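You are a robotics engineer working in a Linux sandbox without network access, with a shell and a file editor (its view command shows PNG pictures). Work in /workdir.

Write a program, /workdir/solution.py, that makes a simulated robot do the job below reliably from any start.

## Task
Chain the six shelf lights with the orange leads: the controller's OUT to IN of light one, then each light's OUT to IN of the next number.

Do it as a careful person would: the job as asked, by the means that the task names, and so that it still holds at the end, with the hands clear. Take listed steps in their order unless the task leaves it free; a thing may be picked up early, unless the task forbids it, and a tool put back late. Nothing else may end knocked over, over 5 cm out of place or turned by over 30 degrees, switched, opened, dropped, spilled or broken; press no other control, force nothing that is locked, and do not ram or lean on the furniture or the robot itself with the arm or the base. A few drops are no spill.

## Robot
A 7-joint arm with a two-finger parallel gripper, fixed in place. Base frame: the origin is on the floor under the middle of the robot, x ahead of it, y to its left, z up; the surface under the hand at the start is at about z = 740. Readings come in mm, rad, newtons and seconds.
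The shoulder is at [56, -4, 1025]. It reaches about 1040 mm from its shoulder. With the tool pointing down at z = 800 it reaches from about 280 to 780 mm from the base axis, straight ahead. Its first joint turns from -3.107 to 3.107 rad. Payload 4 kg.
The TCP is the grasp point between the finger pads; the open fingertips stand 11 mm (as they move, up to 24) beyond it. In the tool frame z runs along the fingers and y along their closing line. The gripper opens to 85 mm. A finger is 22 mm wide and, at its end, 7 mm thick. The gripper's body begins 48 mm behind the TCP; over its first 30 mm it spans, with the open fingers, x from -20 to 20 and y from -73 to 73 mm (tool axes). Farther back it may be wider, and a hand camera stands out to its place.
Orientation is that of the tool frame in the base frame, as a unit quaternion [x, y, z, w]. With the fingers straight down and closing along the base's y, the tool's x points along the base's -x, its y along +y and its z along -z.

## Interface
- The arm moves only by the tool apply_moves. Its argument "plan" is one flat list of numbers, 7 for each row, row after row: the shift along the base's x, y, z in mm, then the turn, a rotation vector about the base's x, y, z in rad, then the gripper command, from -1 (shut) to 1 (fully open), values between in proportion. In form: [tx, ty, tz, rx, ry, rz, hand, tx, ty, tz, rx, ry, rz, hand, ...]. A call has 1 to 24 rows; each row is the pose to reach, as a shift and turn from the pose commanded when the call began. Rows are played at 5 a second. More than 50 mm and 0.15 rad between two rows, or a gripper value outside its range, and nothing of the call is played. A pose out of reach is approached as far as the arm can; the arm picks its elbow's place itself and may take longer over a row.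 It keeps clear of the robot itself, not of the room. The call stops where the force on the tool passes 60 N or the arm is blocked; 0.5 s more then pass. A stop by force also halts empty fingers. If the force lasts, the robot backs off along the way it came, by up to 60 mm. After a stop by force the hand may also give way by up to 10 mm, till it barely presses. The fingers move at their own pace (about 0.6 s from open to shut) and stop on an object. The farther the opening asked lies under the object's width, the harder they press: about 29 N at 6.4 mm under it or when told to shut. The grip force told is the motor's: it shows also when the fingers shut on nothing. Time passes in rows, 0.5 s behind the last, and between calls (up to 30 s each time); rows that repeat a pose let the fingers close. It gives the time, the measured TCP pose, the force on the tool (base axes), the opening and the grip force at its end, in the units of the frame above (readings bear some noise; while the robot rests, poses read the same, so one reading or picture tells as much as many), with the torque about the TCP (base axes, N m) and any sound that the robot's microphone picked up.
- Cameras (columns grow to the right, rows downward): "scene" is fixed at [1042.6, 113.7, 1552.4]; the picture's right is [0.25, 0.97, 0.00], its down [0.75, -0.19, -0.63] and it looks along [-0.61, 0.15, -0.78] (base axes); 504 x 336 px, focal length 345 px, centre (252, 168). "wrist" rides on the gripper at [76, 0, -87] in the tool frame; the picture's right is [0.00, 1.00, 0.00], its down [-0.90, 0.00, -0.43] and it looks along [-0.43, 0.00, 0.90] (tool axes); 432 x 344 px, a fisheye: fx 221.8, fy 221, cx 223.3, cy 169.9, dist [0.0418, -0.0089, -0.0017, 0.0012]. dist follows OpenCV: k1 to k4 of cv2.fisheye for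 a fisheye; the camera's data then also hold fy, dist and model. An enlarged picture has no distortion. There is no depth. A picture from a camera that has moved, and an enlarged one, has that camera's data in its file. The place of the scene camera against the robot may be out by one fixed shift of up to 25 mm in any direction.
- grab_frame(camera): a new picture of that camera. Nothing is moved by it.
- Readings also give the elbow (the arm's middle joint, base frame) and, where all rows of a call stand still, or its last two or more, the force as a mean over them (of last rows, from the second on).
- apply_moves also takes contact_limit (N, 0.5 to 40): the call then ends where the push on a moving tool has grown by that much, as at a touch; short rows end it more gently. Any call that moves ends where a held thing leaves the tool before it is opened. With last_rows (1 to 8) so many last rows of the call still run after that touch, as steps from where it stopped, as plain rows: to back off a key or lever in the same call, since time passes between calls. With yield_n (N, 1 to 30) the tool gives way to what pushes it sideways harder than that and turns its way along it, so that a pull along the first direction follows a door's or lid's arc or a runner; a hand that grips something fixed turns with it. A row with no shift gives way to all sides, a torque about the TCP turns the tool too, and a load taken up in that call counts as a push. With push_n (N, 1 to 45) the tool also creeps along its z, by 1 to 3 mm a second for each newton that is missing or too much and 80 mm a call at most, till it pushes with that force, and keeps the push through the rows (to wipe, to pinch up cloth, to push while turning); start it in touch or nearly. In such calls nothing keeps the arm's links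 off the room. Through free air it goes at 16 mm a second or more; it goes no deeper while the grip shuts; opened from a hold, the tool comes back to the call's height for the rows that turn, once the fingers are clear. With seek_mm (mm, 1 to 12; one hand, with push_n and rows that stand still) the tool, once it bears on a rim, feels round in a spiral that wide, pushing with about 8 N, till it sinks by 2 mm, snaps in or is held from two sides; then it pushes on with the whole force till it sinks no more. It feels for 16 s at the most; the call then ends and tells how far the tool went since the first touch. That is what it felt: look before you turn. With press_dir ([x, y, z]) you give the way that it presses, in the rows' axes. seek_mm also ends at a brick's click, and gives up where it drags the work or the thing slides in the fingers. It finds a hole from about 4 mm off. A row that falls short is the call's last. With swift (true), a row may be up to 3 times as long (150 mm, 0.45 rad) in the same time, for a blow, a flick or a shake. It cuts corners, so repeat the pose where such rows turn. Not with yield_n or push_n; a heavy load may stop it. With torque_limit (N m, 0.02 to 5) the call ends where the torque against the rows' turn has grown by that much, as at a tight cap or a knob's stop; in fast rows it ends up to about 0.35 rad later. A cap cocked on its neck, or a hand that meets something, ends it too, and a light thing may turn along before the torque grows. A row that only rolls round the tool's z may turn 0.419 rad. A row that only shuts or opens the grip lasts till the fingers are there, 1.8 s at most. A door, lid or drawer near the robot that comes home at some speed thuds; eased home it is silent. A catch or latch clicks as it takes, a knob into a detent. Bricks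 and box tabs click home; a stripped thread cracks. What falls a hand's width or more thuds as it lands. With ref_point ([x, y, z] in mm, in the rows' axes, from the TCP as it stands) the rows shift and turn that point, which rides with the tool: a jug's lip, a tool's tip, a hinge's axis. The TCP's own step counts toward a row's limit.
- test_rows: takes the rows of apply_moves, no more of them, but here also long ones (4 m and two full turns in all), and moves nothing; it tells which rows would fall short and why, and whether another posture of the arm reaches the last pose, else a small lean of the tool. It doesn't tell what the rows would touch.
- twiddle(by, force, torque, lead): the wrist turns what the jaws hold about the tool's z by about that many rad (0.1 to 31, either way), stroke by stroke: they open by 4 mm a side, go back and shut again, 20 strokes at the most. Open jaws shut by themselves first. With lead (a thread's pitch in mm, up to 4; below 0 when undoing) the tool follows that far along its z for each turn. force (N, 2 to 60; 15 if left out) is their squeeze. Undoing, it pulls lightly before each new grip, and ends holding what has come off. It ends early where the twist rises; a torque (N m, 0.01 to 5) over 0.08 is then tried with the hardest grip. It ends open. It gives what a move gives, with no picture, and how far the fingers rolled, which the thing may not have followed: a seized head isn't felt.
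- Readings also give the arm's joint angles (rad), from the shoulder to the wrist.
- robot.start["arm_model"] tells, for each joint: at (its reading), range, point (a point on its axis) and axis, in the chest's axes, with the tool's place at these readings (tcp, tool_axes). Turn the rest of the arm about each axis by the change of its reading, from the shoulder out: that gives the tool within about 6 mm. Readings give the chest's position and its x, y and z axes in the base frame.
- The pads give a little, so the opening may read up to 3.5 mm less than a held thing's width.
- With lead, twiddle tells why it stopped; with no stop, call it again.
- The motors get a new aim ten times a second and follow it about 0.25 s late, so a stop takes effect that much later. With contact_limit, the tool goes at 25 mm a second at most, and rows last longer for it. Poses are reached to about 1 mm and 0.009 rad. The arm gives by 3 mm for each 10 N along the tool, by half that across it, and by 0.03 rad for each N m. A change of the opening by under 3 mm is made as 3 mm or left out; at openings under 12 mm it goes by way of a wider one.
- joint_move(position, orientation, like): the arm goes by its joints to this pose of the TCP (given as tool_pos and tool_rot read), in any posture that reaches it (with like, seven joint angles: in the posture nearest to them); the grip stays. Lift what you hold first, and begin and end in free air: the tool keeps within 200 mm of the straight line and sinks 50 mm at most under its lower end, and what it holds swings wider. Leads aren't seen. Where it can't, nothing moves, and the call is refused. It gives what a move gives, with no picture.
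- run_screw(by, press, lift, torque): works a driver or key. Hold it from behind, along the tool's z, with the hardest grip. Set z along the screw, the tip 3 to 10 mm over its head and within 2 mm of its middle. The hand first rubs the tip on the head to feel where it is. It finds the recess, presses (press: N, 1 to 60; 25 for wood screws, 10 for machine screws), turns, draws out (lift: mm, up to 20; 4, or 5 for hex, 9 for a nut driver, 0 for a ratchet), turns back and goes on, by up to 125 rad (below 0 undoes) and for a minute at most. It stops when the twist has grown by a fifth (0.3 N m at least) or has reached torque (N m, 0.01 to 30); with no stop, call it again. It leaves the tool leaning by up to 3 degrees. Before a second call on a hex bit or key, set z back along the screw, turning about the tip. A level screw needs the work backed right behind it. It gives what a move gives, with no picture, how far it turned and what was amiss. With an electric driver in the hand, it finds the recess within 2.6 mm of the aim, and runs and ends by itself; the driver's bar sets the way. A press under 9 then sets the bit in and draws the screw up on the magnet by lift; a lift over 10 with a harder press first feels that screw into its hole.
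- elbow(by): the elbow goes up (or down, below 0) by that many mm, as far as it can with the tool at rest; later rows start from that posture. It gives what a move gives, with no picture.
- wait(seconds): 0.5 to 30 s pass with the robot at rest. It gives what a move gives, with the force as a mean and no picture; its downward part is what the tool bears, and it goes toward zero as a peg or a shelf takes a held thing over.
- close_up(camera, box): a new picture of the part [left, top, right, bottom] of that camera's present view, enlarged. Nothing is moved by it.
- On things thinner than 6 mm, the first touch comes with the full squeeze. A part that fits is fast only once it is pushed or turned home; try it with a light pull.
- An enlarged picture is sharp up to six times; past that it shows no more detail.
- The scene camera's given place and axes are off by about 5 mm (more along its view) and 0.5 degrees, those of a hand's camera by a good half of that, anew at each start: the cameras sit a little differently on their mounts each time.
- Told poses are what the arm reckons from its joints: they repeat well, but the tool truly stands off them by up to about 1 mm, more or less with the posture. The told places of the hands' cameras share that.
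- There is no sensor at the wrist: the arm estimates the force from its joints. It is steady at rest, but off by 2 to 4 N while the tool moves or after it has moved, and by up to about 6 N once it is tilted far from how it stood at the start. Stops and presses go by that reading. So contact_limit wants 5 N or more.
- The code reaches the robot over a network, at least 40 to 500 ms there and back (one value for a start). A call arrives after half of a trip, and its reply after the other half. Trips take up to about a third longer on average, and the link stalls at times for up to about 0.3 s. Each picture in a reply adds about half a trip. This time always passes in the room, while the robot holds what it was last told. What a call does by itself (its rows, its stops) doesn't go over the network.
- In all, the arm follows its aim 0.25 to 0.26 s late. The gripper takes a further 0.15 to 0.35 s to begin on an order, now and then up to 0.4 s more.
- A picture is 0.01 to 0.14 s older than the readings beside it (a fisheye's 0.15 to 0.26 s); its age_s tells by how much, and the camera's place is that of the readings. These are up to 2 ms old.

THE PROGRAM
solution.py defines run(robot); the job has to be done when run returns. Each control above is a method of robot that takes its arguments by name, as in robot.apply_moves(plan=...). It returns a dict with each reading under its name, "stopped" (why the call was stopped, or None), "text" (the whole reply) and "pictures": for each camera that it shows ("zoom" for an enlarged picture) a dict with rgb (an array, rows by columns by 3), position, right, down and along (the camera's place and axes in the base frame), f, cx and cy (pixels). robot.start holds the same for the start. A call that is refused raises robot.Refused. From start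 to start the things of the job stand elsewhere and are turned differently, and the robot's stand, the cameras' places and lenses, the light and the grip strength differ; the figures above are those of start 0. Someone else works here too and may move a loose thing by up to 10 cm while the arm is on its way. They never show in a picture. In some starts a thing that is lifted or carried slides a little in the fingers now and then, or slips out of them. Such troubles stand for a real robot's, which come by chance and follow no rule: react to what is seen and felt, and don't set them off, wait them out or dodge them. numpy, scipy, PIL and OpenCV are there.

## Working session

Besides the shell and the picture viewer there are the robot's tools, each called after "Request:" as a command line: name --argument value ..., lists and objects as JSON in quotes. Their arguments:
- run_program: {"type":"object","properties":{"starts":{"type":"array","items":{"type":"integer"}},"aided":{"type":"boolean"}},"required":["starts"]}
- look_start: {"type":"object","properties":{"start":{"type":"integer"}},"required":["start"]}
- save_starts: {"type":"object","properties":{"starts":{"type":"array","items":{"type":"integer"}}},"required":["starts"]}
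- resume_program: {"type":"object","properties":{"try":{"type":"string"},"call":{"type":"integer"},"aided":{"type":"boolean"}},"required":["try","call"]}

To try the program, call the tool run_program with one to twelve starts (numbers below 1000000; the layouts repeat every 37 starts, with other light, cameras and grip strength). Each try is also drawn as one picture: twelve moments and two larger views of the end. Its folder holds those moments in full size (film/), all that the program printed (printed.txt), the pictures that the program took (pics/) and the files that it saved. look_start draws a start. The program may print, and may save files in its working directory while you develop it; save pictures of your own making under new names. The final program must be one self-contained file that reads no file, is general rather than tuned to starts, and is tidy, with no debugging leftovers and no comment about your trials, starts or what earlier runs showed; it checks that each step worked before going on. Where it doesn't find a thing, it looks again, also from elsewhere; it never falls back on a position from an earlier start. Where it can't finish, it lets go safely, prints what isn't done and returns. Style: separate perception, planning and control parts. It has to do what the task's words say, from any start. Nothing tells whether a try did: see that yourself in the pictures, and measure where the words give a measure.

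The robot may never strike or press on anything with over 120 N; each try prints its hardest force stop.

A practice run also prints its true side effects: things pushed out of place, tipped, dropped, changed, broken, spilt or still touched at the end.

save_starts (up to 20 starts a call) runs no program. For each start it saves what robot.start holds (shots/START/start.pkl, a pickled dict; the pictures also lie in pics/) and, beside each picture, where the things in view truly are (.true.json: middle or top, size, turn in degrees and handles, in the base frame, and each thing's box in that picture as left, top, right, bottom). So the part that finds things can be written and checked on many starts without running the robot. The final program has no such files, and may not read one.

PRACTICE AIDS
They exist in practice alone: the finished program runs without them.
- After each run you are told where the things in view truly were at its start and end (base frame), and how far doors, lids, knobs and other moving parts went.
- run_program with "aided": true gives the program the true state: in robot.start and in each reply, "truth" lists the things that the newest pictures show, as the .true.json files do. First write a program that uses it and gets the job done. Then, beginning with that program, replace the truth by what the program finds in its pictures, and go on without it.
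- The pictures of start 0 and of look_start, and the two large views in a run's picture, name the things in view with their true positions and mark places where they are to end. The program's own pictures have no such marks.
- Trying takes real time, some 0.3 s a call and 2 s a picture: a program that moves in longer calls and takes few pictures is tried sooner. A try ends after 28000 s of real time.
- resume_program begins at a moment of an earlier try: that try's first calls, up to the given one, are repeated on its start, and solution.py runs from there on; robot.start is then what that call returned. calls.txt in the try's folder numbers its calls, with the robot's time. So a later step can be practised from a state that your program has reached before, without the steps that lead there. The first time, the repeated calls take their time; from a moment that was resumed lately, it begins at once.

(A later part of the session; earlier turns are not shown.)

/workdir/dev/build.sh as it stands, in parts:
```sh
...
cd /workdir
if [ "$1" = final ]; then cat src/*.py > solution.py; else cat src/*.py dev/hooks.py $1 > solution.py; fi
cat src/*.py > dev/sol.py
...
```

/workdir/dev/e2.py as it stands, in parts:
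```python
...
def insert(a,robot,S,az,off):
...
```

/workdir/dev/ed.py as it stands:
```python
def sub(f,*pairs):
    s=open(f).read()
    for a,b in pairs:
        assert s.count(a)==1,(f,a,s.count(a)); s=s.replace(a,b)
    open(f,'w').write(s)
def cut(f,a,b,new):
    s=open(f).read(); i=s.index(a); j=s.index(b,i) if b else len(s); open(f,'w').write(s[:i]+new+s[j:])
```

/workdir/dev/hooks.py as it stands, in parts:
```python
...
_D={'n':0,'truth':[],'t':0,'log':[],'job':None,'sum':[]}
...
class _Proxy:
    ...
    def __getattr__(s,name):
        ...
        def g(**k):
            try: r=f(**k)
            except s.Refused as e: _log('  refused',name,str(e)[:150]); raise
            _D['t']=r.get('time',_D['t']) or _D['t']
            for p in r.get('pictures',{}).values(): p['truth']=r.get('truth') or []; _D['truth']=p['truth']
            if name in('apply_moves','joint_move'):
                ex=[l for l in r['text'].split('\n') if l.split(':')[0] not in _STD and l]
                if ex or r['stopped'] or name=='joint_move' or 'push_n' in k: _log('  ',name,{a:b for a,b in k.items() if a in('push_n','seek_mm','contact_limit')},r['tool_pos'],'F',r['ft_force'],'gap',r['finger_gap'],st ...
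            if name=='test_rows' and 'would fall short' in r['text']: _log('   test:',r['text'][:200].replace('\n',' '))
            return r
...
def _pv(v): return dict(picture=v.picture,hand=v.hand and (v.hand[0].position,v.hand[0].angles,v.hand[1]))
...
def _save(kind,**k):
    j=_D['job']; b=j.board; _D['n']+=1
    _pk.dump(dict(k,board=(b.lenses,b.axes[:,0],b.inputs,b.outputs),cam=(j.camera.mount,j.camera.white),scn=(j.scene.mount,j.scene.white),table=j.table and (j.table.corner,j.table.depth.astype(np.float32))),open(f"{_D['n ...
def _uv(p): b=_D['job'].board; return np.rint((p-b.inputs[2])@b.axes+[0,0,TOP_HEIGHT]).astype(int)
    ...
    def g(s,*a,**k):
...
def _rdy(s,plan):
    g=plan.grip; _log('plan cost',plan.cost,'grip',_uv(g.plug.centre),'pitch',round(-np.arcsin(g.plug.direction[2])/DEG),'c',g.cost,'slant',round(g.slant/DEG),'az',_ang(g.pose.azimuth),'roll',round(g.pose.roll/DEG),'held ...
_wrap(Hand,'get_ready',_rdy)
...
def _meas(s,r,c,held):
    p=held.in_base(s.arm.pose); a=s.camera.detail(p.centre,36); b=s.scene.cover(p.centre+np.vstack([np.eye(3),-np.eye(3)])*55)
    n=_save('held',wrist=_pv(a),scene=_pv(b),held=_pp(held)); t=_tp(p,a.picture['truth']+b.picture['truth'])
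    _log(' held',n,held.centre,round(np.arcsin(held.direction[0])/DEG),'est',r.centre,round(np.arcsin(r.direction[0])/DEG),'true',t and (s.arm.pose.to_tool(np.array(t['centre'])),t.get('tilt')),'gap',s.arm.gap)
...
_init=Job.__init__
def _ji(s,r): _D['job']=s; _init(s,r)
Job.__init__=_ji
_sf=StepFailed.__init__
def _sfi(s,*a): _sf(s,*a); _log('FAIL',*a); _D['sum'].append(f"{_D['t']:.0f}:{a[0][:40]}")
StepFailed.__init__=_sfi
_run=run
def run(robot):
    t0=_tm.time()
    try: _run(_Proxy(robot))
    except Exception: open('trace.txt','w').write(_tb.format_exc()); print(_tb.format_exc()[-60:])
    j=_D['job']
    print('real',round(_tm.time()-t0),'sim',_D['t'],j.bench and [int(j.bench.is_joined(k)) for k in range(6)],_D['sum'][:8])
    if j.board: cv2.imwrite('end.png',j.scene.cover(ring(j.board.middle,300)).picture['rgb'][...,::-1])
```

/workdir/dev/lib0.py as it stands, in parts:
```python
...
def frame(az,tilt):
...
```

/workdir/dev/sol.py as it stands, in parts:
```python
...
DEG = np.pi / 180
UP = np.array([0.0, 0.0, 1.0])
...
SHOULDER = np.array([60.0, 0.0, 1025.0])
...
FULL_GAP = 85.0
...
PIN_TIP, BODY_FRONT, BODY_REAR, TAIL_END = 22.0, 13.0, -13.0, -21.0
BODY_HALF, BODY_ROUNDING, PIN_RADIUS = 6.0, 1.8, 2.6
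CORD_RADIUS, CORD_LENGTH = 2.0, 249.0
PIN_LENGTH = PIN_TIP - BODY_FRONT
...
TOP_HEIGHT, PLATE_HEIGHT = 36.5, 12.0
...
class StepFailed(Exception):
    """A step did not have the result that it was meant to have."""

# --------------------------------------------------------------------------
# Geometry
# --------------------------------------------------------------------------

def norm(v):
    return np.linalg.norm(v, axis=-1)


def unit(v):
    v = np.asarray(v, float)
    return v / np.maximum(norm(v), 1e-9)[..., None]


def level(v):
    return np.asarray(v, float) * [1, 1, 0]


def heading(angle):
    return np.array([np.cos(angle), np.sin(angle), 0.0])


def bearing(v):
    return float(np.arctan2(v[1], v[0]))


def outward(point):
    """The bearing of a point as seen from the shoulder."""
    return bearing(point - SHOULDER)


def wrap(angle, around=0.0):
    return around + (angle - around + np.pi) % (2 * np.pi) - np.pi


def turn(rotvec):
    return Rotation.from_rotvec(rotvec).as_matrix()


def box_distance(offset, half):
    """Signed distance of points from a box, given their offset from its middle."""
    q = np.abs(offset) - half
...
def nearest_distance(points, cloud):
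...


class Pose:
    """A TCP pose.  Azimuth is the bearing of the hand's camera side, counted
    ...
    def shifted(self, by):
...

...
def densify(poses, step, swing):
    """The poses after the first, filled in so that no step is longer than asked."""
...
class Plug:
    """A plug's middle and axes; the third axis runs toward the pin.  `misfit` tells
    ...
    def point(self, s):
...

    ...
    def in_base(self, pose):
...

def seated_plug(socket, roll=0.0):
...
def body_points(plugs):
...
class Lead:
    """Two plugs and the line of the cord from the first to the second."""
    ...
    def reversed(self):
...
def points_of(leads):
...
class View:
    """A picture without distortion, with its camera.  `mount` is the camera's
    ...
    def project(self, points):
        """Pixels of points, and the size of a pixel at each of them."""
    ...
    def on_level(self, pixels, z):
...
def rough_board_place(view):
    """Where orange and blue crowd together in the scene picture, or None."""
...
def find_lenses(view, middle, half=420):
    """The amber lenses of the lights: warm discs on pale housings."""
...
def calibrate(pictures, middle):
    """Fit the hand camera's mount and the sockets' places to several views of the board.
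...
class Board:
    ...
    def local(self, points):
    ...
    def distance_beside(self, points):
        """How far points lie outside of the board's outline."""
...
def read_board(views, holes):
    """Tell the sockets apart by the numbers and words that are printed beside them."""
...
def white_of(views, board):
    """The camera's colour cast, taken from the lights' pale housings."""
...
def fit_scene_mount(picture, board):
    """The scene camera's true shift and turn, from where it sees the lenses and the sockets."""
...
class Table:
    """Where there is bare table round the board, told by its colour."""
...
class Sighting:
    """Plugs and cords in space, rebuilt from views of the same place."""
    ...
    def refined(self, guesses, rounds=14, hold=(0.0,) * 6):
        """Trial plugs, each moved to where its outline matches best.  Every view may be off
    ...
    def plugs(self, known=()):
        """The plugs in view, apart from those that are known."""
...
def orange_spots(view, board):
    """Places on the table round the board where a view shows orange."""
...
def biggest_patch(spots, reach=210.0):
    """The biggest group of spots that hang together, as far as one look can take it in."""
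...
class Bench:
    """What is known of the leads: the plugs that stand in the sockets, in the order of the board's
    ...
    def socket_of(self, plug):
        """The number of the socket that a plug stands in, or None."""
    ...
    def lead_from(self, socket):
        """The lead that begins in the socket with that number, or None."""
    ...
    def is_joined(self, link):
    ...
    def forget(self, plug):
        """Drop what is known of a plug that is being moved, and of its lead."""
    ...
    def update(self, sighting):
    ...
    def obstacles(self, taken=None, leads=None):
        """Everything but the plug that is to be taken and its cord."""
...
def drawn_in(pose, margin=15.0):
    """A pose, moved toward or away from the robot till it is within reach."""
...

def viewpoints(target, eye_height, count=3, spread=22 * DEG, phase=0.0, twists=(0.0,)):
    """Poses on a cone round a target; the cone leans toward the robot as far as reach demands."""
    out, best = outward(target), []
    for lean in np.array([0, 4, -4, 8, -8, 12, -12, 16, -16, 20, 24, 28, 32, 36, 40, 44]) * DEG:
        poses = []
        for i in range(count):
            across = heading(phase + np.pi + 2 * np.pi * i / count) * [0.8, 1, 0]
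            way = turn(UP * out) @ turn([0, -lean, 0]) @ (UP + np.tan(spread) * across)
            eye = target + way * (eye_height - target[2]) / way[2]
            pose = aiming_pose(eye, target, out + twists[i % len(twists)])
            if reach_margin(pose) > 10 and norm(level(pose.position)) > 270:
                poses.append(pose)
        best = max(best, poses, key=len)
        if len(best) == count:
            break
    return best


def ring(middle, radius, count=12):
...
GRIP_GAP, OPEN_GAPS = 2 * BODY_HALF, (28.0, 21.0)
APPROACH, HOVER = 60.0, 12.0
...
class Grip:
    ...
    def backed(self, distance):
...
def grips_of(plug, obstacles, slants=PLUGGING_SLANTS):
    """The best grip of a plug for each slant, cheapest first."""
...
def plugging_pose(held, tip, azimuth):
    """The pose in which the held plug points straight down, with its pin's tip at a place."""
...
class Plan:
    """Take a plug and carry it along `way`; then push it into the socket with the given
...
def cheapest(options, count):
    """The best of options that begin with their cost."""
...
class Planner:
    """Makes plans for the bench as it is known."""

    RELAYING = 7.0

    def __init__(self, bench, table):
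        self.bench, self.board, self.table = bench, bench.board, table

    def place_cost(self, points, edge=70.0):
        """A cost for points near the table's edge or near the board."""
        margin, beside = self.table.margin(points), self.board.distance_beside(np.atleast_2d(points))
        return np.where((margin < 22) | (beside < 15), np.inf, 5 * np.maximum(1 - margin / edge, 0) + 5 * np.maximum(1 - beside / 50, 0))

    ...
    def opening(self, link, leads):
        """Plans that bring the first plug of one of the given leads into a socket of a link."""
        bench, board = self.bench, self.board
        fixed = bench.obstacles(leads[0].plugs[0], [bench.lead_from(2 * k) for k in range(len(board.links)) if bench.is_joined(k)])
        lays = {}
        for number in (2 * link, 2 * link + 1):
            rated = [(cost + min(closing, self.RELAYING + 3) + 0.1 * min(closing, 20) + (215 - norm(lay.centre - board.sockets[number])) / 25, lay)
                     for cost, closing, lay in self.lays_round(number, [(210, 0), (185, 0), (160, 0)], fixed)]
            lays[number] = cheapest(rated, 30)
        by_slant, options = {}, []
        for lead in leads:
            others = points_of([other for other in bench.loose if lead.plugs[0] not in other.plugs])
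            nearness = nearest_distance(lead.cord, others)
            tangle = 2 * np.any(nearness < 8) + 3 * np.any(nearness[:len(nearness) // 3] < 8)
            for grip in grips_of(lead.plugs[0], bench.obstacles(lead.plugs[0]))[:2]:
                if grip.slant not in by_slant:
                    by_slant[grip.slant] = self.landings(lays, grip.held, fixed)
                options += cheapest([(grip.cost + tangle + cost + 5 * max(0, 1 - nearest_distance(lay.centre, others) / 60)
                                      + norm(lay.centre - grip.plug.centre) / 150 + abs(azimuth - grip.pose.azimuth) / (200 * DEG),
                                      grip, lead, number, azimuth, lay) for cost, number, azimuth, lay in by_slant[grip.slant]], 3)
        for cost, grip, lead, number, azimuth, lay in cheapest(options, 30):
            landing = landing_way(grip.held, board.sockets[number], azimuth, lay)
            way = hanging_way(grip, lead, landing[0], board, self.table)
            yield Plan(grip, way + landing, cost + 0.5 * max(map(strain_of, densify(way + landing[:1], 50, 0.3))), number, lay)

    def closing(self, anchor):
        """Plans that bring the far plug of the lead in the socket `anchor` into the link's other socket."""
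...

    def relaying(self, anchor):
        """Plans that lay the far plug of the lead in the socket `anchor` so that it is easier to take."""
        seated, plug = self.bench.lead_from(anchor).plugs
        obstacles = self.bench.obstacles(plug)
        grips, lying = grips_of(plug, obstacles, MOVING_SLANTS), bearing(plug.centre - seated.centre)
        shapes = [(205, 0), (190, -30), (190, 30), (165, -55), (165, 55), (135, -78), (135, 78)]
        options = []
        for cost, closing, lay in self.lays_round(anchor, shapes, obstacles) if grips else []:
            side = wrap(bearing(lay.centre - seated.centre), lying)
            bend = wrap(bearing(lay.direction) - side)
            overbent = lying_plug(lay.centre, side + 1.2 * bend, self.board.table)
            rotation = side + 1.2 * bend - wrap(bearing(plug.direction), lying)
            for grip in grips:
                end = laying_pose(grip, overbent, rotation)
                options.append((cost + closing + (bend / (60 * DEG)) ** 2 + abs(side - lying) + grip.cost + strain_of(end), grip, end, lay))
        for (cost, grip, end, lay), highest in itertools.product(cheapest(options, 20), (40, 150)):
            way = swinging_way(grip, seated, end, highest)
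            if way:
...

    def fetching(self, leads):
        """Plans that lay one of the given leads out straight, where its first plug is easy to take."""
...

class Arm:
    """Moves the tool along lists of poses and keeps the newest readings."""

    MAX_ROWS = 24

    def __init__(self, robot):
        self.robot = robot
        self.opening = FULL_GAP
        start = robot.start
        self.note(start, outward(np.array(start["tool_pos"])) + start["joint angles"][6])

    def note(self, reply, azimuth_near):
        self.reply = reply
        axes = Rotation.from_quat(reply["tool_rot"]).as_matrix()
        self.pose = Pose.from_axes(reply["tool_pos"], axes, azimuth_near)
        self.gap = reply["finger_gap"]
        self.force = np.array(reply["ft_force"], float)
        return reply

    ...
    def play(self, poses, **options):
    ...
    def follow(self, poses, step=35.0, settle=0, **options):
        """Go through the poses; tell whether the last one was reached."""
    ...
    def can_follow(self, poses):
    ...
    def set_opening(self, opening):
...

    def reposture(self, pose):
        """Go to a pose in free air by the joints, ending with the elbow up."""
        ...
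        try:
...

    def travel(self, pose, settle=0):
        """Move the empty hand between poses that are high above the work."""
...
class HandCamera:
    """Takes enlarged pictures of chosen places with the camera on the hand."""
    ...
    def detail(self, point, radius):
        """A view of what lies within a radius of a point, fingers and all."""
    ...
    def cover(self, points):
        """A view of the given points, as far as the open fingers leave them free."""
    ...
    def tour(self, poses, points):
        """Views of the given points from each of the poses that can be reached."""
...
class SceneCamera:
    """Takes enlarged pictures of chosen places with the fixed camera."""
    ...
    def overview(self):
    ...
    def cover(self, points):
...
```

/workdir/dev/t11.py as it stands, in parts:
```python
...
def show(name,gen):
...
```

```bash
cd /workdir
python3 - <<'E'
import sys; sys.path.insert(0,'dev')
from ed import *
sub('src/55_plan.py',('''    def relaying(self''','''    def reseating(self, number):
        """Plans that draw a plug out of its socket and push it in again."""
        plug = self.bench.standing[number]
        for grip in grips_of(plug, self.bench.obstacles(plug)):
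            yield Plan(grip, [plugging_pose(grip.held, self.board.sockets[number] + UP * HOVER, grip.pose.azimuth)], grip.cost, number)

    def relaying(self'''),
('''    RELAYING = 7.0
''','''    RELAYING, FETCHING, UNPLUGGING = 5.0, 12.0, 18.0
'''),("min(closing, self.RELAYING + 3)","min(closing, self.RELAYING + 2)"))
sub('src/60_arm.py',("        self.opening = FULL_GAP\n        start","        self.opening, self.pops = FULL_GAP, 0\n        start"),
('''        self.reply = reply
''',''),('''        self.force = np.array(reply["ft_force"], float)
''','''        self.pops += heard("pop", reply)
'''),('''class Arm:''','''def heard(sound, reply):
    return any(line.startswith("heard") and sound in line for line in reply["text"].splitlines())


class Arm:'''),
('''    def reposture(self''','''    def press_down(self, force):
        """Push straight down till the force is met, and ease off; give the robot's reply."""
        rows = [self.pose.shifted(-UP * 1.7 * (i + 1)) for i in range(self.MAX_ROWS)]
        reply = self.play(rows, contact_limit=force)
        if not reply["stopped"]:
            self.play([self.pose.shifted(self.pose.position - rows[-1].position)] * 2)
        return reply

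    def reposture(self'''))
open('src/70_job.py','w').write('''# --------------------------------------------------------------------------
# Control: handling a plug
# --------------------------------------------------------------------------

class Hand:
    """Takes plugs, carries them and pushes them home."""

    FREE_HEIGHT = 235.0

    def __init__(self, arm, camera, board):
        self.arm, self.camera, self.board = arm, camera, board

    def above(self, pose):
        height = max(pose.position[2], self.board.table + self.FREE_HEIGHT)
        return drawn_in(Pose(level(pose.position) + UP * height, pose.azimuth, np.clip(pose.tilt, -25 * DEG, 25 * DEG)))

    @property
    def holds_plug(self):
        return self.arm.opening == 0 and abs(self.arm.gap - GRIP_GAP) < 2.5

    def get_ready(self, plan):
        """Go to above the plug, in a posture from which the whole plan can be followed."""
        arm, hover = self.arm, drawn_in(plan.grip.backed(APPROACH), 5)
        course = [hover, plan.grip.pose, *plan.way, plan.way[-1].shifted(-UP * (HOVER + PIN_LENGTH))]
        arm.opening = FULL_GAP / 2
        if arm.travel(self.above(hover)) and arm.can_follow(course):
            return True
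        return arm.reposture(self.above(hover)) and arm.can_follow(course)

    def aimed(self, grip):
        """The grip, corrected by a look at the plug from close by."""
        sighting = Sighting([self.camera.detail(grip.plug.centre, 45)], self.board)
        seen = sighting.refined([grip.plug], hold=(0.1, 0.1, 10, 1000, 1000, 30))[0]
        shift = seen.centre - grip.plug.centre
        if norm(shift) > 6 or seen.misfit > 1.2 or seen.direction @ grip.plug.direction < np.cos(14 * DEG):
            raise StepFailed("the plug is not where it was seen")
        return replace(grip, plug=Plug(seen.centre, grip.plug.axes), pose=grip.pose.shifted(shift))

    def take(self, grip):
        """Close the fingers on a plug; give its place in the tool frame."""
        arm = self.arm
        if not arm.follow([drawn_in(grip.backed(APPROACH), 5)], step=25, settle=3):
            raise StepFailed("the way to the plug is blocked")
        grip = self.aimed(grip)
        arm.set_opening(grip.gap)
        arm.follow([grip.backed(25)], step=15)
        arm.follow([grip.pose], step=5, settle=1, contact_limit=8)
        if norm(arm.pose.position - grip.pose.position) > 5:
            raise StepFailed("the fingers do not get round the plug")
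        held = replace(grip, pose=arm.pose).held
        arm.set_opening(0)
        if not self.holds_plug:
            raise StepFailed("the fingers did not close on the plug's body")
        return held

    def carry(self, way):
        arrived = self.arm.follow(way, step=14, settle=3)
        if not self.holds_plug:
            raise StepFailed("the plug slipped out of the fingers")
        if not arrived:
            raise StepFailed("the plug's way is blocked")

    def measured(self, held):
        return held

    def push_home(self, held, socket):
        """Push the held plug into a socket; tell whether it snapped in."""
        arm = self.arm
        start = plugging_pose(self.measured(held), socket + 2 * UP, arm.pose.azimuth)

        def entered():
            return start.position[2] - arm.pose.position[2] > 5 and norm(level(start.position - arm.pose.position)) < 10

        arm.follow([start], step=5, settle=1, contact_limit=8)
        if heard("snap", arm.press_down(24)):
            return True
        if not entered():
            arm.follow([start], step=5, settle=1)
            if heard("snap", arm.play([arm.pose] * 3, push_n=18, seek_mm=8, press_dir=[0, 0, -1])):
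                return True
        if not entered() or not self.holds_plug:
            raise StepFailed("the plug does not find its socket")
        return heard("snap", arm.press_down(38))

    def put_back(self, plan):
        """Take a plug that is still held back along its way, to where it was picked up."""
        arm = self.arm
        course = densify([plan.grip.pose, *plan.way], 30, 0.3)
        passed = np.argmin([norm(pose.position - arm.pose.position) + 100 * norm(pose.angles - arm.pose.angles) for pose in course])
        if arm.opening == 0 and arm.gap > 1.5 and norm(arm.pose.position - plan.grip.pose.position) > 12:
            if arm.follow(course[passed::-1], step=14) and self.board.distance_beside(plan.grip.plug.centre) > 0:
                arm.follow([plan.grip.pose.shifted(4 * UP)], step=5, contact_limit=8)

    def let_go(self):
        """Open the fingers and draw them out from among the cords."""
        arm = self.arm
        if arm.opening < OPEN_GAPS[1]:
            arm.set_opening(OPEN_GAPS[1])
        if arm.pose.position[2] < self.board.table + self.FREE_HEIGHT - 10:
            back = drawn_in(arm.pose.shifted(45 * unit(UP - 2 * arm.pose.axes[:, 2])), 0)
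            arm.follow([back], step=12)
            arm.follow([self.above(back.shifted(-50 * back.axes[:, 2]))], step=20)


# --------------------------------------------------------------------------
# Control: looking about
# --------------------------------------------------------------------------

class Lookout:
    """Moves the cameras so as to find the board and to keep track of the leads."""

    def __init__(self, arm):
        self.arm = arm
        self.camera, self.scene = HandCamera(arm), SceneCamera(arm)
        self.board = self.bench = self.table = None
        self.phases = itertools.count(0.0, 2.4)
        self.table_views, self.lying = [], np.zeros((0, 3))

    def find_board(self):
        middle = rough_board_place(self.scene.overview())
        if middle is None:
            raise StepFailed("the board is not in view")
        middle = np.mean(find_lenses(self.scene.cover(ring(middle, 380)), middle) or [middle], axis=0)
        poses = viewpoints(middle, middle[2] + 315, 6, 24 * DEG, next(self.phases), 100 * DEG)
        pictures = [view.picture for view in self.camera.tour(poses, ring(middle, 215))]
        self.camera.mount, holes = calibrate(pictures, middle)
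        views = [View(picture, self.camera.mount) for picture in pictures]
        self.board = read_board(views, holes)
        self.bench, self.camera.white = Bench(self.board), white_of(views, self.board)

    def step_aside(self):
        """Take the arm out of the scene camera's view of the work."""
        out = outward(self.board.middle)
        side = out + 35 * DEG * np.sign(wrap(out - outward(self.scene.whole.position)))
        self.arm.travel(Pose(level(SHOULDER) + 340 * heading(side) + UP * (self.board.table + 330), side))

    def look(self, points, count=4):
        """Look at some points from several sides, and learn what lies there."""
        middle = (points.min(axis=0) + points.max(axis=0)) / 2
        height = self.board.table + np.clip(2.0 * norm(points - middle).max() + 60, 340, 440)
        around = (points[:, None] + ring(np.zeros(3), 45, 6)).reshape(-1, 3)
        views = self.camera.tour(viewpoints(middle, height, count, 22 * DEG, next(self.phases)), around)
        if len(views) >= 2:
            self.bench.update(Sighting(views, self.board))
        return views

    def look_at_sockets(self, numbers, radius=60.0):
        sockets = self.board.sockets[numbers]
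        self.look(np.vstack([sockets, *(ring(socket + 50 * UP, radius, 6) for socket in sockets)]))

    def look_round(self, place, radius):
        self.look(np.vstack([ring(level(place) + UP * self.board.table, radius), level(place) + UP * (self.board.top + 70)]), 5)

    def look_at_board(self):
        for half in np.array_split(np.argsort(self.board.local(self.board.sockets)[:, 0]), 2):
            self.look_at_sockets(half, 30)

    def survey(self):
        """Look closely wherever the scene camera shows orange that is no part of a known lead."""
        board, bench = self.board, self.bench
        self.step_aside()
        picture = self.scene.cover(board.corners(0) + UP * TOP_HEIGHT).picture
        if self.table is None:
            self.scene.mount = fit_scene_mount(picture, board)
            self.scene.white = white_of([View(picture, self.scene.mount)], board)
        scene = View(picture, self.scene.mount)
        spots = np.concatenate([orange_spots(self.scene.cover(ring(corner, 260)), board) for corner in board.corners(10)])
        visits = np.zeros(len(spots))
        for _ in range(8):
            known = scene.on_level(scene.project(points_of(bench.leads))[0], board.table + BODY_HALF)
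            open_spots = (nearest_distance(spots, known) > 25) & (visits < 2)
            if len(bench.leads) >= len(board.links) or open_spots.sum() < 10:
                break
            patch = biggest_patch(spots[open_spots])
            near = nearest_distance(spots, patch) < 20
            again = int(visits[near].min())
            self.table_views += self.look(np.vstack([patch, ring(patch.mean(axis=0), 170 * again)]), 3 + again)
            visits += near
        self.map_table()

    def search(self):
        """Look at the board and all round it with the hand camera, till a loose lead is found."""
        corners = self.board.corners(70)
        for place in [self.board.middle, *(corners + np.roll(corners, 1, axis=0)) / 2, *corners]:
            if not self.bench.loose:
                self.look_round(place, 200)
        self.map_table()

    def map_table(self):
        points = points_of(self.bench.loose)
        self.lying = np.vstack([self.lying, points[np.abs(points[:, 2] - self.board.table - 4) < 6]])
        self.table = Table(self.table_views[:16], self.board, self.lying)


# --------------------------------------------------------------------------
# Control: the job
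# --------------------------------------------------------------------------

class Job:
    """Joins the links of the chain one after the other, going by what the cameras show."""

    MOST_STEPS = 30

    def __init__(self, arm, lookout):
        self.arm, self.lookout, self.board, self.bench = arm, lookout, lookout.board, lookout.bench
        self.hand = Hand(arm, lookout.camera, self.board)
        self.snapped = set()
        self.tried, self.vain_looks = [], 0
        self.surveyed = False

    def is_done(self, link):
        return self.bench.is_joined(link) and {2 * link, 2 * link + 1} <= self.snapped

    @property
    def open_links(self):
        return [link for link in range(len(self.board.links)) if not self.is_done(link)]

    def choose(self, *choices):
        """The best plan.  Each choice is a surcharge and its plans, which are made only if they
        may win.  Plans cost more the more they are like those that have been tried before."""
        def alike(a, b):
            return norm(a.position - b.position) < 15 and norm(a.angles - b.angles) < 20 * DEG

        def repetition(plan):
            return sum(3 * alike(plan.grip.pose, old.grip.pose) + 1.5 * alike(plan.way[-1], old.way[-1])
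                       + 3 * (plan.socket is None and old.socket is None) for old in self.tried)

        best = []
        for surcharge, plans in choices:
            if not best or best[0][0] > surcharge + 2:
                best = cheapest(best + [(surcharge + plan.cost + repetition(plan), plan) for plan in plans], 1)
        return best[0][1] if best else None

    def carry_out(self, plan):
        """Move a plug as planned and look at the result."""
        hand, plug = self.hand, plan.grip.plug
        self.tried.append(plan)
        if not hand.get_ready(plan):
            raise StepFailed("the arm cannot follow the plan")
        drawn_from, pops = self.bench.socket_of(plug), self.arm.pops
        anchors = [p.centre for lead in self.bench.leads if plug in lead.plugs for p in lead.plugs
                   if p is not plug and self.bench.socket_of(p) is not None]
        self.bench.forget(plug)
        self.snapped.discard(drawn_from)
        try:
            held = hand.take(plan.grip)
            hand.carry(plan.way)
            if plan.socket is not None and hand.push_home(held, self.board.sockets[plan.socket]):
                self.snapped.add(plan.socket)
                self.bench.standing[plan.socket] = Plug(seated_plug(self.board.sockets[plan.socket]).centre, held.in_base(self.arm.pose).axes)
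        except StepFailed:
            hand.put_back(plan)
            place = plan.grip.held.in_base(self.arm.pose).centre
            hand.let_go()
            self.lookout.look_round(place, 150)
            self.surveyed = False
            raise
        hand.let_go()
        ends = np.array([*anchors, held.in_base(plan.way[-1]).centre])
        if plan.lay is None:
            self.lookout.look_at_sockets([plan.socket, plan.socket ^ 1])
        elif plan.socket is None and not anchors:
            self.lookout.look(plan.lay.point(np.array([0, -CORD_LENGTH - 50])))
        else:
            self.lookout.look(np.vstack([ends, ends[0] + 60 * UP, ring(plan.lay.centre, 45), ring((ends[0] + plan.lay.centre) / 2, 60)]))
        if self.arm.pops > pops + (drawn_from is not None):
            self.check_seats()

    def check_seats(self):
        """Look at all sockets; a plug that is gone or stands proud of the others no longer counts as snapped in."""
        self.lookout.look_at_board()
        heights = {number: plug.centre[2] for number, plug in enumerate(self.bench.standing) if plug}
        self.snapped &= {number for number, height in heights.items() if height < np.median(list(heights.values())) + 3}

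    def begin_link(self, link, planner):
        bench = self.bench
        if not self.surveyed and len(bench.leads) < len(self.board.links):
            self.surveyed = True
            return self.lookout.survey()
        leads = [way for lead in bench.loose for way in (lead, lead.reversed())]
        strays = [Lead((plug, plug), plug.point(np.array([TAIL_END]))) for plug in bench.strays]
        plan = self.choose((0, planner.opening(link, leads)), (planner.FETCHING, planner.fetching(leads)),
                           (planner.FETCHING, planner.opening(link, strays)), (2 * planner.FETCHING, planner.fetching(strays)))
        if plan is None:
            bench.leads = [lead for lead in bench.leads if lead not in bench.loose]
            self.lookout.survey()
            self.lookout.search()
        return plan

    def finish_link(self, link, planner, filled):
        bench = self.bench
        anchor = max(filled, key=lambda number: bench.lead_from(number) is not None)
        lead = bench.lead_from(anchor)
        if lead is None and self.vain_looks < 3:
            self.vain_looks += 1
            return self.lookout.look_round(self.board.sockets[filled].mean(axis=0), (270 - 50 * self.vain_looks) / len(filled))
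        if lead is None:
            plug = bench.standing[anchor]
            if len(filled) == 2 and nearest_distance(self.board.sockets[filled], body_points(bench.strays)).min() > CORD_LENGTH:
                return bench.leads.append(Lead(tuple(bench.standing[n] for n in filled), np.linspace(*self.board.sockets[filled], 20) + 90 * UP))
            return self.choose((0, planner.fetching([Lead((plug, plug), plug.point(np.array([TAIL_END])))])))
        if len(filled) == 2:
            return self.choose((0, planner.fetching([lead])))
        plan = self.choose((0, planner.closing(anchor)), (planner.RELAYING, planner.relaying(anchor)),
                           (planner.UNPLUGGING, planner.opening(link, [lead])))
        if plan is None:
            bench.forget(lead.plugs[1])
        return plan

    def advance(self, link):
        """Do the next thing toward joining a link: a look, or one move of a plug."""
        planner = Planner(self.bench, self.lookout.table)
        filled = [number for number in (2 * link, 2 * link + 1) if self.bench.standing[number]]
        unsure = [number for number in filled if number not in self.snapped]
        if unsure:
            plan = self.choose((0, planner.reseating(unsure[0])))
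        else:
            plan = self.finish_link(link, planner, filled) if filled else self.begin_link(link, planner)
        if plan and plan.grip.plug.blur > Bench.SHARP and self.vain_looks < 5:
            self.vain_looks += 1
            leads = [lead for lead in self.bench.leads if plan.grip.plug in lead.plugs]
            self.lookout.look(np.vstack([points_of(leads), ring(plan.grip.plug.centre, 30)]))
        elif plan:
            self.vain_looks = 0
            self.carry_out(plan)

    def work(self):
        steps = [0] * len(self.board.links)
        while self.open_links and steps[self.open_links[0]] < self.MOST_STEPS:
            link = self.open_links[0]
            steps[link] += 1
            try:
                self.advance(link)
            except StepFailed as failure:
                print(f"Lead to light {link + 1}: {failure}; trying again.")
            if self.is_done(link):
                self.tried = []
            if not self.open_links:
                self.check_seats()


def run(robot):
    arm = Arm(robot)
    lookout = Lookout(arm)
    lookout.find_board()
    job = Job(arm, lookout)
    try:
        job.work()
    finally:
        job.hand.let_go()
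    for link in job.open_links:
        print(f"Not done: the lead from {f'light {link}' if link else 'the controller'} to light {link + 1}.")
''')
sub('src/50_reach.py',("phase=0.0, twists=(0.0,)):","phase=0.0, twist=0.0):"),
('''the cone leans toward the robot as far as reach demands."""''','''the cone leans toward the robot as far as reach demands.
    On its two sides the hand is turned by `twist`, either way."""'''),
("out + twists[i % len(twists)])","out + twist * np.clip(1.5 * across[1], -1, 1))"))
sub('src/55_plan.py',('''        bench, board = self.bench, self.board
        fixed''','''        bench, board = self.bench, self.board
        if not leads:
            return
        fixed'''))
f='dev/hooks.py'
sub(f,("j=_D['job']; b=j.board; _D['n']+=1","j=_D['job'].lookout; b=j.board; _D['n']+=1"),
("_uv(plan.socket)[:2],'az'","plan.socket,'az'"),
("; b=s.scene.cover(p.centre+np.vstack([np.eye(3),-np.eye(3)])*55)",""),(",scene=_pv(b)",""),("+b.picture['truth']",""),
("def _ji(s,r): _D['job']=s; _init(s,r)","def _ji(s,*r): _D['job']=s; _init(s,*r)"),
("j.bench and [int(j.bench.is_joined(k)) for k in range(6)]","j and j.open_links"),
("if j.board: cv2.imwrite('end.png',j.scene.cover(","if j: j.lookout.step_aside(); cv2.imwrite('end.png',j.lookout.scene.cover("),
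("_run=run\n","_run=run\n_print=print\ndef print(*a): _print(*a) if 'trying again' not in str(a[0]) else 0\n"),
(".replace('; the commanded pose is now the measured one','')",".replace('; the commanded pose is now the measured one','').split(': the force on the tool changed')[0]"),
("'held',g.held.centre,",""),("f\"{_D['t']:.0f}:{a[0][:40]}\"","f\"{_D['t']:.0f}:{a[0][4:24]}\""))
E
dev/build.sh; python3 -m pyflakes dev/sol.py 2>&1 | head
```

```text
python3.13: No module named pyflakes
```

Request:
run_program --starts '[0,3,7,8,10]' --aided true

```text
start 0: the program ran to its end; ended at 59 s after 57 calls; force stops 0; side effects: none; picture: runs/013_start0/film.png
truly, at the start (base frame, mm): orange lead middle [291.0, 507.0, 744.0]; orange plug middle [199.0, 395.0, 746.0], turned -39.0 degrees; orange plug middle [383.0, 618.0, 746.0], turned -39.0 degrees; orange lead middle [331.0, 235.0, 744.0]; orange plug middle [424.0, 124.0, 746.0], turned 40.0 degrees; orange plug middle [238.0, 346.0, 746.0], turned 40.0 degrees; orange lead middle [367.0, 261.0, 744.0]; orange plug middle [467.0, 157.0, 746.0], turned 44.0 degrees; orange plug middle [267.0, 366.0, 746.0], turned 44.0 degrees; orange lead middle [397.0, 282.0, 744.0]; orange plug middle [496.0, 176.0, 746.0], turned 43.0 degrees; orange plug middle [298.0, 388.0, 746.0], turned 43.0 degrees; orange lead middle [658.0, 202.0, 744.0]; orange plug middle [553.0, 103.0, 746.0], turned -47.0 degrees; orange plug middle [763.0, 302.0, 746.0], turned -47.0 degrees; orange lead middle [780.0, 233.0, 744.0]
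truly, at the end (base frame, mm): orange lead middle [291.0, 507.0, 744.0]; orange plug middle [199.0, 395.0, 746.0], turned -39.0 degrees; orange plug middle [383.0, 618.0, 746.0], turned -39.0 degrees; orange lead middle [331.0, 235.0, 744.0]; orange plug middle [424.0, 124.0, 746.0], turned 40.0 degrees; orange plug middle [238.0, 346.0, 746.0], turned 40.0 degrees; orange lead middle [367.0, 261.0, 744.0]; orange plug middle [467.0, 157.0, 746.0], turned 44.0 degrees; orange plug middle [267.0, 366.0, 746.0], turned 44.0 degrees; orange lead middle [397.0, 282.0, 744.0]; orange plug middle [496.0, 176.0, 746.0], turned 43.0 degrees; orange plug middle [298.0, 388.0, 746.0], turned 43.0 degrees; orange lead middle [658.0, 202.0, 744.0]; orange plug middle [553.0, 103.0, 746.0], turned -47.0 degrees; orange plug middle [763.0, 302.0, 746.0], turned -47.0 degrees; orange lead middle [780.0, 233.0, 744.0]
st be > 0')
RuntimeError: input and output rank must be > 0

real 58 sim 52.1 [0, 1, 2, 3, 4, 5] []

start 3: the program ran to its end; ended at 487 s after 286 calls; force stops 0; side effects: none; picture: runs/013_start3/film.png
truly, at the start (base frame, mm): orange lead middle [343.0, 497.0, 744.0]; orange plug middle [238.0, 397.0, 746.0], turned -47.0 degrees; orange plug middle [449.0, 596.0, 746.0], turned -47.0 degrees; orange lead middle [497.0, 154.0, 744.0]; orange plug middle [585.0, 39.0, 746.0], turned 39.0 degrees; orange plug middle [428.0, 280.0, 746.0], turned 22.0 degrees; orange lead middle [441.0, 221.0, 744.0]; orange plug middle [547.0, 122.0, 746.0], turned 45.0 degrees; orange plug middle [340.0, 324.0, 746.0], turned 39.0 degrees; orange lead middle [519.0, 225.0, 744.0]; orange plug middle [623.0, 125.0, 746.0], turned 46.0 degrees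; orange plug middle [414.0, 325.0, 746.0], turned 46.0 degrees; orange lead middle [851.0, 202.0, 744.0]; orange plug middle [725.0, 130.0, 746.0], turned -60.0 degrees; orange plug middle [975.0, 277.0, 746.0], turned -58.0 degrees; orange lead middle [772.0, 81.0, 744.0]
truly, at the end (base frame, mm): orange lead middle [560.0, 517.0, 835.0]; orange plug middle [558.0, 542.0, 788.0], turned -114.0 degrees; orange plug middle [497.0, 489.0, 789.0], turned -126.0 degrees; orange lead middle [504.0, 167.0, 744.0]; orange plug middle [582.0, 45.0, 746.0], turned 32.0 degrees; orange plug middle [425.0, 288.0, 746.0], turned 34.0 degrees; orange lead middle [394.0, 379.0, 788.0]; orange plug middle [272.0, 425.0, 747.0], turned -119.0 degrees; orange plug middle [488.0, 375.0, 788.0], turned -96.0 degrees; orange lead middle [487.0, 465.0, 826.0]; orange plug middle [435.0, 424.0, 788.0], turned -90.0 degrees; orange plug middle [550.0, 440.0, 789.0], turned -144.0 degrees; orange lead middle [851.0, 202.0, 744.0]; orange plug middle [725.0, 130.0, 746.0], turned -60.0 degrees; orange plug middle [975.0, 277.0, 746.0], turned -58.0 degrees; orange lead middle [772.0, 81.0, 744.0]
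st be > 0')
RuntimeError: input and output rank must be > 0

real 527 sim 478.4 [2, 3, 4, 5] []

start 7: the program ran to its end; ended at 63 s after 53 calls; force stops 0; side effects: none; picture: runs/013_start7/film.png
truly, at the start (base frame, mm): orange lead middle [282.0, 573.0, 744.0]; orange plug middle [195.0, 458.0, 746.0], turned -37.0 degrees; orange plug middle [370.0, 688.0, 746.0], turned -37.0 degrees; orange lead middle [350.0, 287.0, 744.0]; orange plug middle [444.0, 177.0, 746.0], turned 40.0 degrees; orange plug middle [257.0, 398.0, 746.0], turned 40.0 degrees; orange lead middle [363.0, 335.0, 744.0]; orange plug middle [466.0, 233.0, 746.0], turned 45.0 degrees; orange plug middle [261.0, 438.0, 746.0], turned 45.0 degrees; orange lead middle [392.0, 366.0, 744.0]; orange plug middle [501.0, 271.0, 746.0], turned 49.0 degrees; orange plug middle [284.0, 462.0, 746.0], turned 49.0 degrees; orange lead middle [629.0, 281.0, 745.0]; orange plug middle [515.0, 191.0, 746.0], turned -50.0 degrees; orange plug middle [746.0, 365.0, 748.0], turned -55.0 degrees; orange lead middle [728.0, 358.0, 744.0]
truly, at the end (base frame, mm): orange lead middle [282.0, 573.0, 744.0]; orange plug middle [195.0, 458.0, 746.0], turned -37.0 degrees; orange plug middle [370.0, 688.0, 746.0], turned -37.0 degrees; orange lead middle [350.0, 287.0, 744.0]; orange plug middle [444.0, 177.0, 746.0], turned 40.0 degrees; orange plug middle [257.0, 398.0, 746.0], turned 40.0 degrees; orange lead middle [363.0, 335.0, 744.0]; orange plug middle [466.0, 233.0, 746.0], turned 45.0 degrees; orange plug middle [261.0, 438.0, 746.0], turned 45.0 degrees; orange lead middle [392.0, 366.0, 744.0]; orange plug middle [501.0, 271.0, 746.0], turned 49.0 degrees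; orange plug middle [284.0, 462.0, 746.0], turned 49.0 degrees; orange lead middle [629.0, 281.0, 745.0]; orange plug middle [515.0, 191.0, 746.0], turned -50.0 degrees; orange plug middle [746.0, 365.0, 748.0], turned -55.0 degrees; orange lead middle [728.0, 358.0, 744.0]
st be > 0')
RuntimeError: input and output rank must be > 0

real 55 sim 57.1 [0, 1, 2, 3, 4, 5] []

start 8: the program ran to its end; ended at 89 s after 58 calls; force stops 0; side effects: none; picture: runs/013_start8/film.png
truly, at the start (base frame, mm): orange lead middle [362.0, 486.0, 744.0]; orange plug middle [264.0, 379.0, 746.0], turned -43.0 degrees; orange plug middle [460.0, 592.0, 746.0], turned -43.0 degrees; orange lead middle [492.0, 166.0, 744.0]; orange plug middle [586.0, 56.0, 746.0], turned 40.0 degrees; orange plug middle [399.0, 276.0, 746.0], turned 40.0 degrees; orange lead middle [442.0, 228.0, 744.0]; orange plug middle [548.0, 130.0, 746.0], turned 47.0 degrees; orange plug middle [337.0, 327.0, 746.0], turned 46.0 degrees; orange lead middle [518.0, 214.0, 744.0]; orange plug middle [619.0, 111.0, 746.0], turned 45.0 degrees; orange plug middle [416.0, 317.0, 746.0], turned 45.0 degrees; orange lead middle [779.0, 220.0, 744.0]; orange plug middle [678.0, 117.0, 746.0], turned -44.0 degrees; orange plug middle [880.0, 324.0, 746.0], turned -44.0 degrees; orange lead middle [870.0, 167.0, 744.0]
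truly, at the end (base frame, mm): orange lead middle [362.0, 486.0, 744.0]; orange plug middle [264.0, 379.0, 746.0], turned -43.0 degrees; orange plug middle [460.0, 592.0, 746.0], turned -43.0 degrees; orange lead middle [492.0, 166.0, 744.0]; orange plug middle [586.0, 56.0, 746.0], turned 40.0 degrees; orange plug middle [399.0, 276.0, 746.0], turned 40.0 degrees; orange lead middle [442.0, 228.0, 744.0]; orange plug middle [548.0, 130.0, 746.0], turned 47.0 degrees; orange plug middle [337.0, 327.0, 746.0], turned 46.0 degrees; orange lead middle [518.0, 214.0, 744.0]; orange plug middle [619.0, 111.0, 746.0], turned 45.0 degrees; orange plug middle [416.0, 317.0, 746.0], turned 45.0 degrees; orange lead middle [779.0, 220.0, 744.0]; orange plug middle [678.0, 117.0, 746.0], turned -44.0 degrees; orange plug middle [880.0, 324.0, 746.0], turned -44.0 degrees; orange lead middle [870.0, 167.0, 744.0]
st be > 0')
RuntimeError: input and output rank must be > 0

real 71 sim 80.7 [0, 1, 2, 3, 4, 5] []

start 10: the program ran to its end; ended at 448 s after 296 calls; force stops 0; side effects: none; picture: runs/013_start10/film.png
truly, at the start (base frame, mm): orange lead middle [283.0, 433.0, 744.0]; orange plug middle [164.0, 352.0, 746.0], turned -56.0 degrees; orange plug middle [403.0, 515.0, 746.0], turned -56.0 degrees; orange lead middle [445.0, 77.0, 744.0]; orange plug middle [538.0, -34.0, 746.0], turned 42.0 degrees; orange plug middle [361.0, 195.0, 746.0], turned 33.0 degrees; orange lead middle [386.0, 156.0, 744.0]; orange plug middle [495.0, 60.0, 746.0], turned 49.0 degrees; orange plug middle [278.0, 252.0, 746.0], turned 49.0 degrees; orange lead middle [405.0, 187.0, 744.0]; orange plug middle [511.0, 88.0, 746.0], turned 47.0 degrees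; orange plug middle [299.0, 286.0, 746.0], turned 47.0 degrees; orange lead middle [709.0, 43.0, 744.0]; orange plug middle [630.0, -77.0, 746.0], turned -38.0 degrees; orange plug middle [763.0, 176.0, 746.0], turned -15.0 degrees; orange lead middle [712.0, 110.0, 743.0]
truly, at the end (base frame, mm): orange lead middle [447.0, 493.0, 840.0]; orange plug middle [428.0, 431.0, 788.0], turned -76.0 degrees; orange plug middle [487.0, 487.0, 788.0], turned -126.0 degrees; orange lead middle [441.0, 73.0, 744.0]; orange plug middle [538.0, -34.0, 746.0], turned 43.0 degrees; orange plug middle [348.0, 184.0, 746.0], turned 38.0 degrees; orange lead middle [513.0, 307.0, 851.0]; orange plug middle [423.0, 316.0, 789.0], turned -121.0 degrees; orange plug middle [581.0, 298.0, 789.0], turned -144.0 degrees; orange lead middle [418.0, 400.0, 851.0]; orange plug middle [369.0, 364.0, 788.0], turned -89.0 degrees; orange plug middle [483.0, 384.0, 788.0], turned -108.0 degrees; orange lead middle [709.0, 43.0, 744.0]; orange plug middle [630.0, -77.0, 746.0], turned -38.0 degrees; orange plug middle [763.0, 176.0, 746.0], turned -15.0 degrees; orange lead middle [712.0, 110.0, 743.0]
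st be > 0')
RuntimeError: input and output rank must be > 0

real 516 sim 442.8 [2, 3, 4, 5] []
```

```bash
cd /workdir && wc -l src/*.py && cat runs/013_start0/trace.txt | tail -20
```

```text
  256 src/10_base.py
   80 src/20_view.py
  321 src/30_board.py
  345 src/40_leads.py
   54 src/50_reach.py
  386 src/55_plan.py
  163 src/60_arm.py
  352 src/70_job.py
 1957 total
                        ~~~~~~~~~^^^^^^^^^^^^^^^^^^^^^^^^^^^^^^^^^^^^^^^^^^^^^^^^^^^^^^^^^^^^^^^^^^^^^^
  File "solution.py", line 1749, in look
    self.bench.update(Sighting(views, self.board))
    ~~~~~~~~~~~~~~~~~^^^^^^^^^^^^^^^^^^^^^^^^^^^^^
  File "solution.py", line 2003, in g
    r=f(s,*a,**k)
  File "solution.py", line 989, in update
    unseen = [plug for plug in self.strays if not sighting.shows(plug.centre)]
                                                  ~~~~~~~~~~~~~~^^^^^^^^^^^^^
  File "solution.py", line 831, in shows
    return np.isfinite(self.rooms(points)).sum(axis=0) >= 2
                       ~~~~~~~~~~^^^^^^^^
  File "solution.py", line 740, in rooms
    return np.array([outline.room(points) for outline in self.outlines])
                     ~~~~~~~~~~~~^^^^^^^^
  File "solution.py", line 689, in room
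    inside = ndimage.map_coordinates(self.inside, [within[..., 1], within[..., 0]], order=1)
    raise RuntimeError('input and output rank must be > 0')
RuntimeError: input and output rank must be > 0
```

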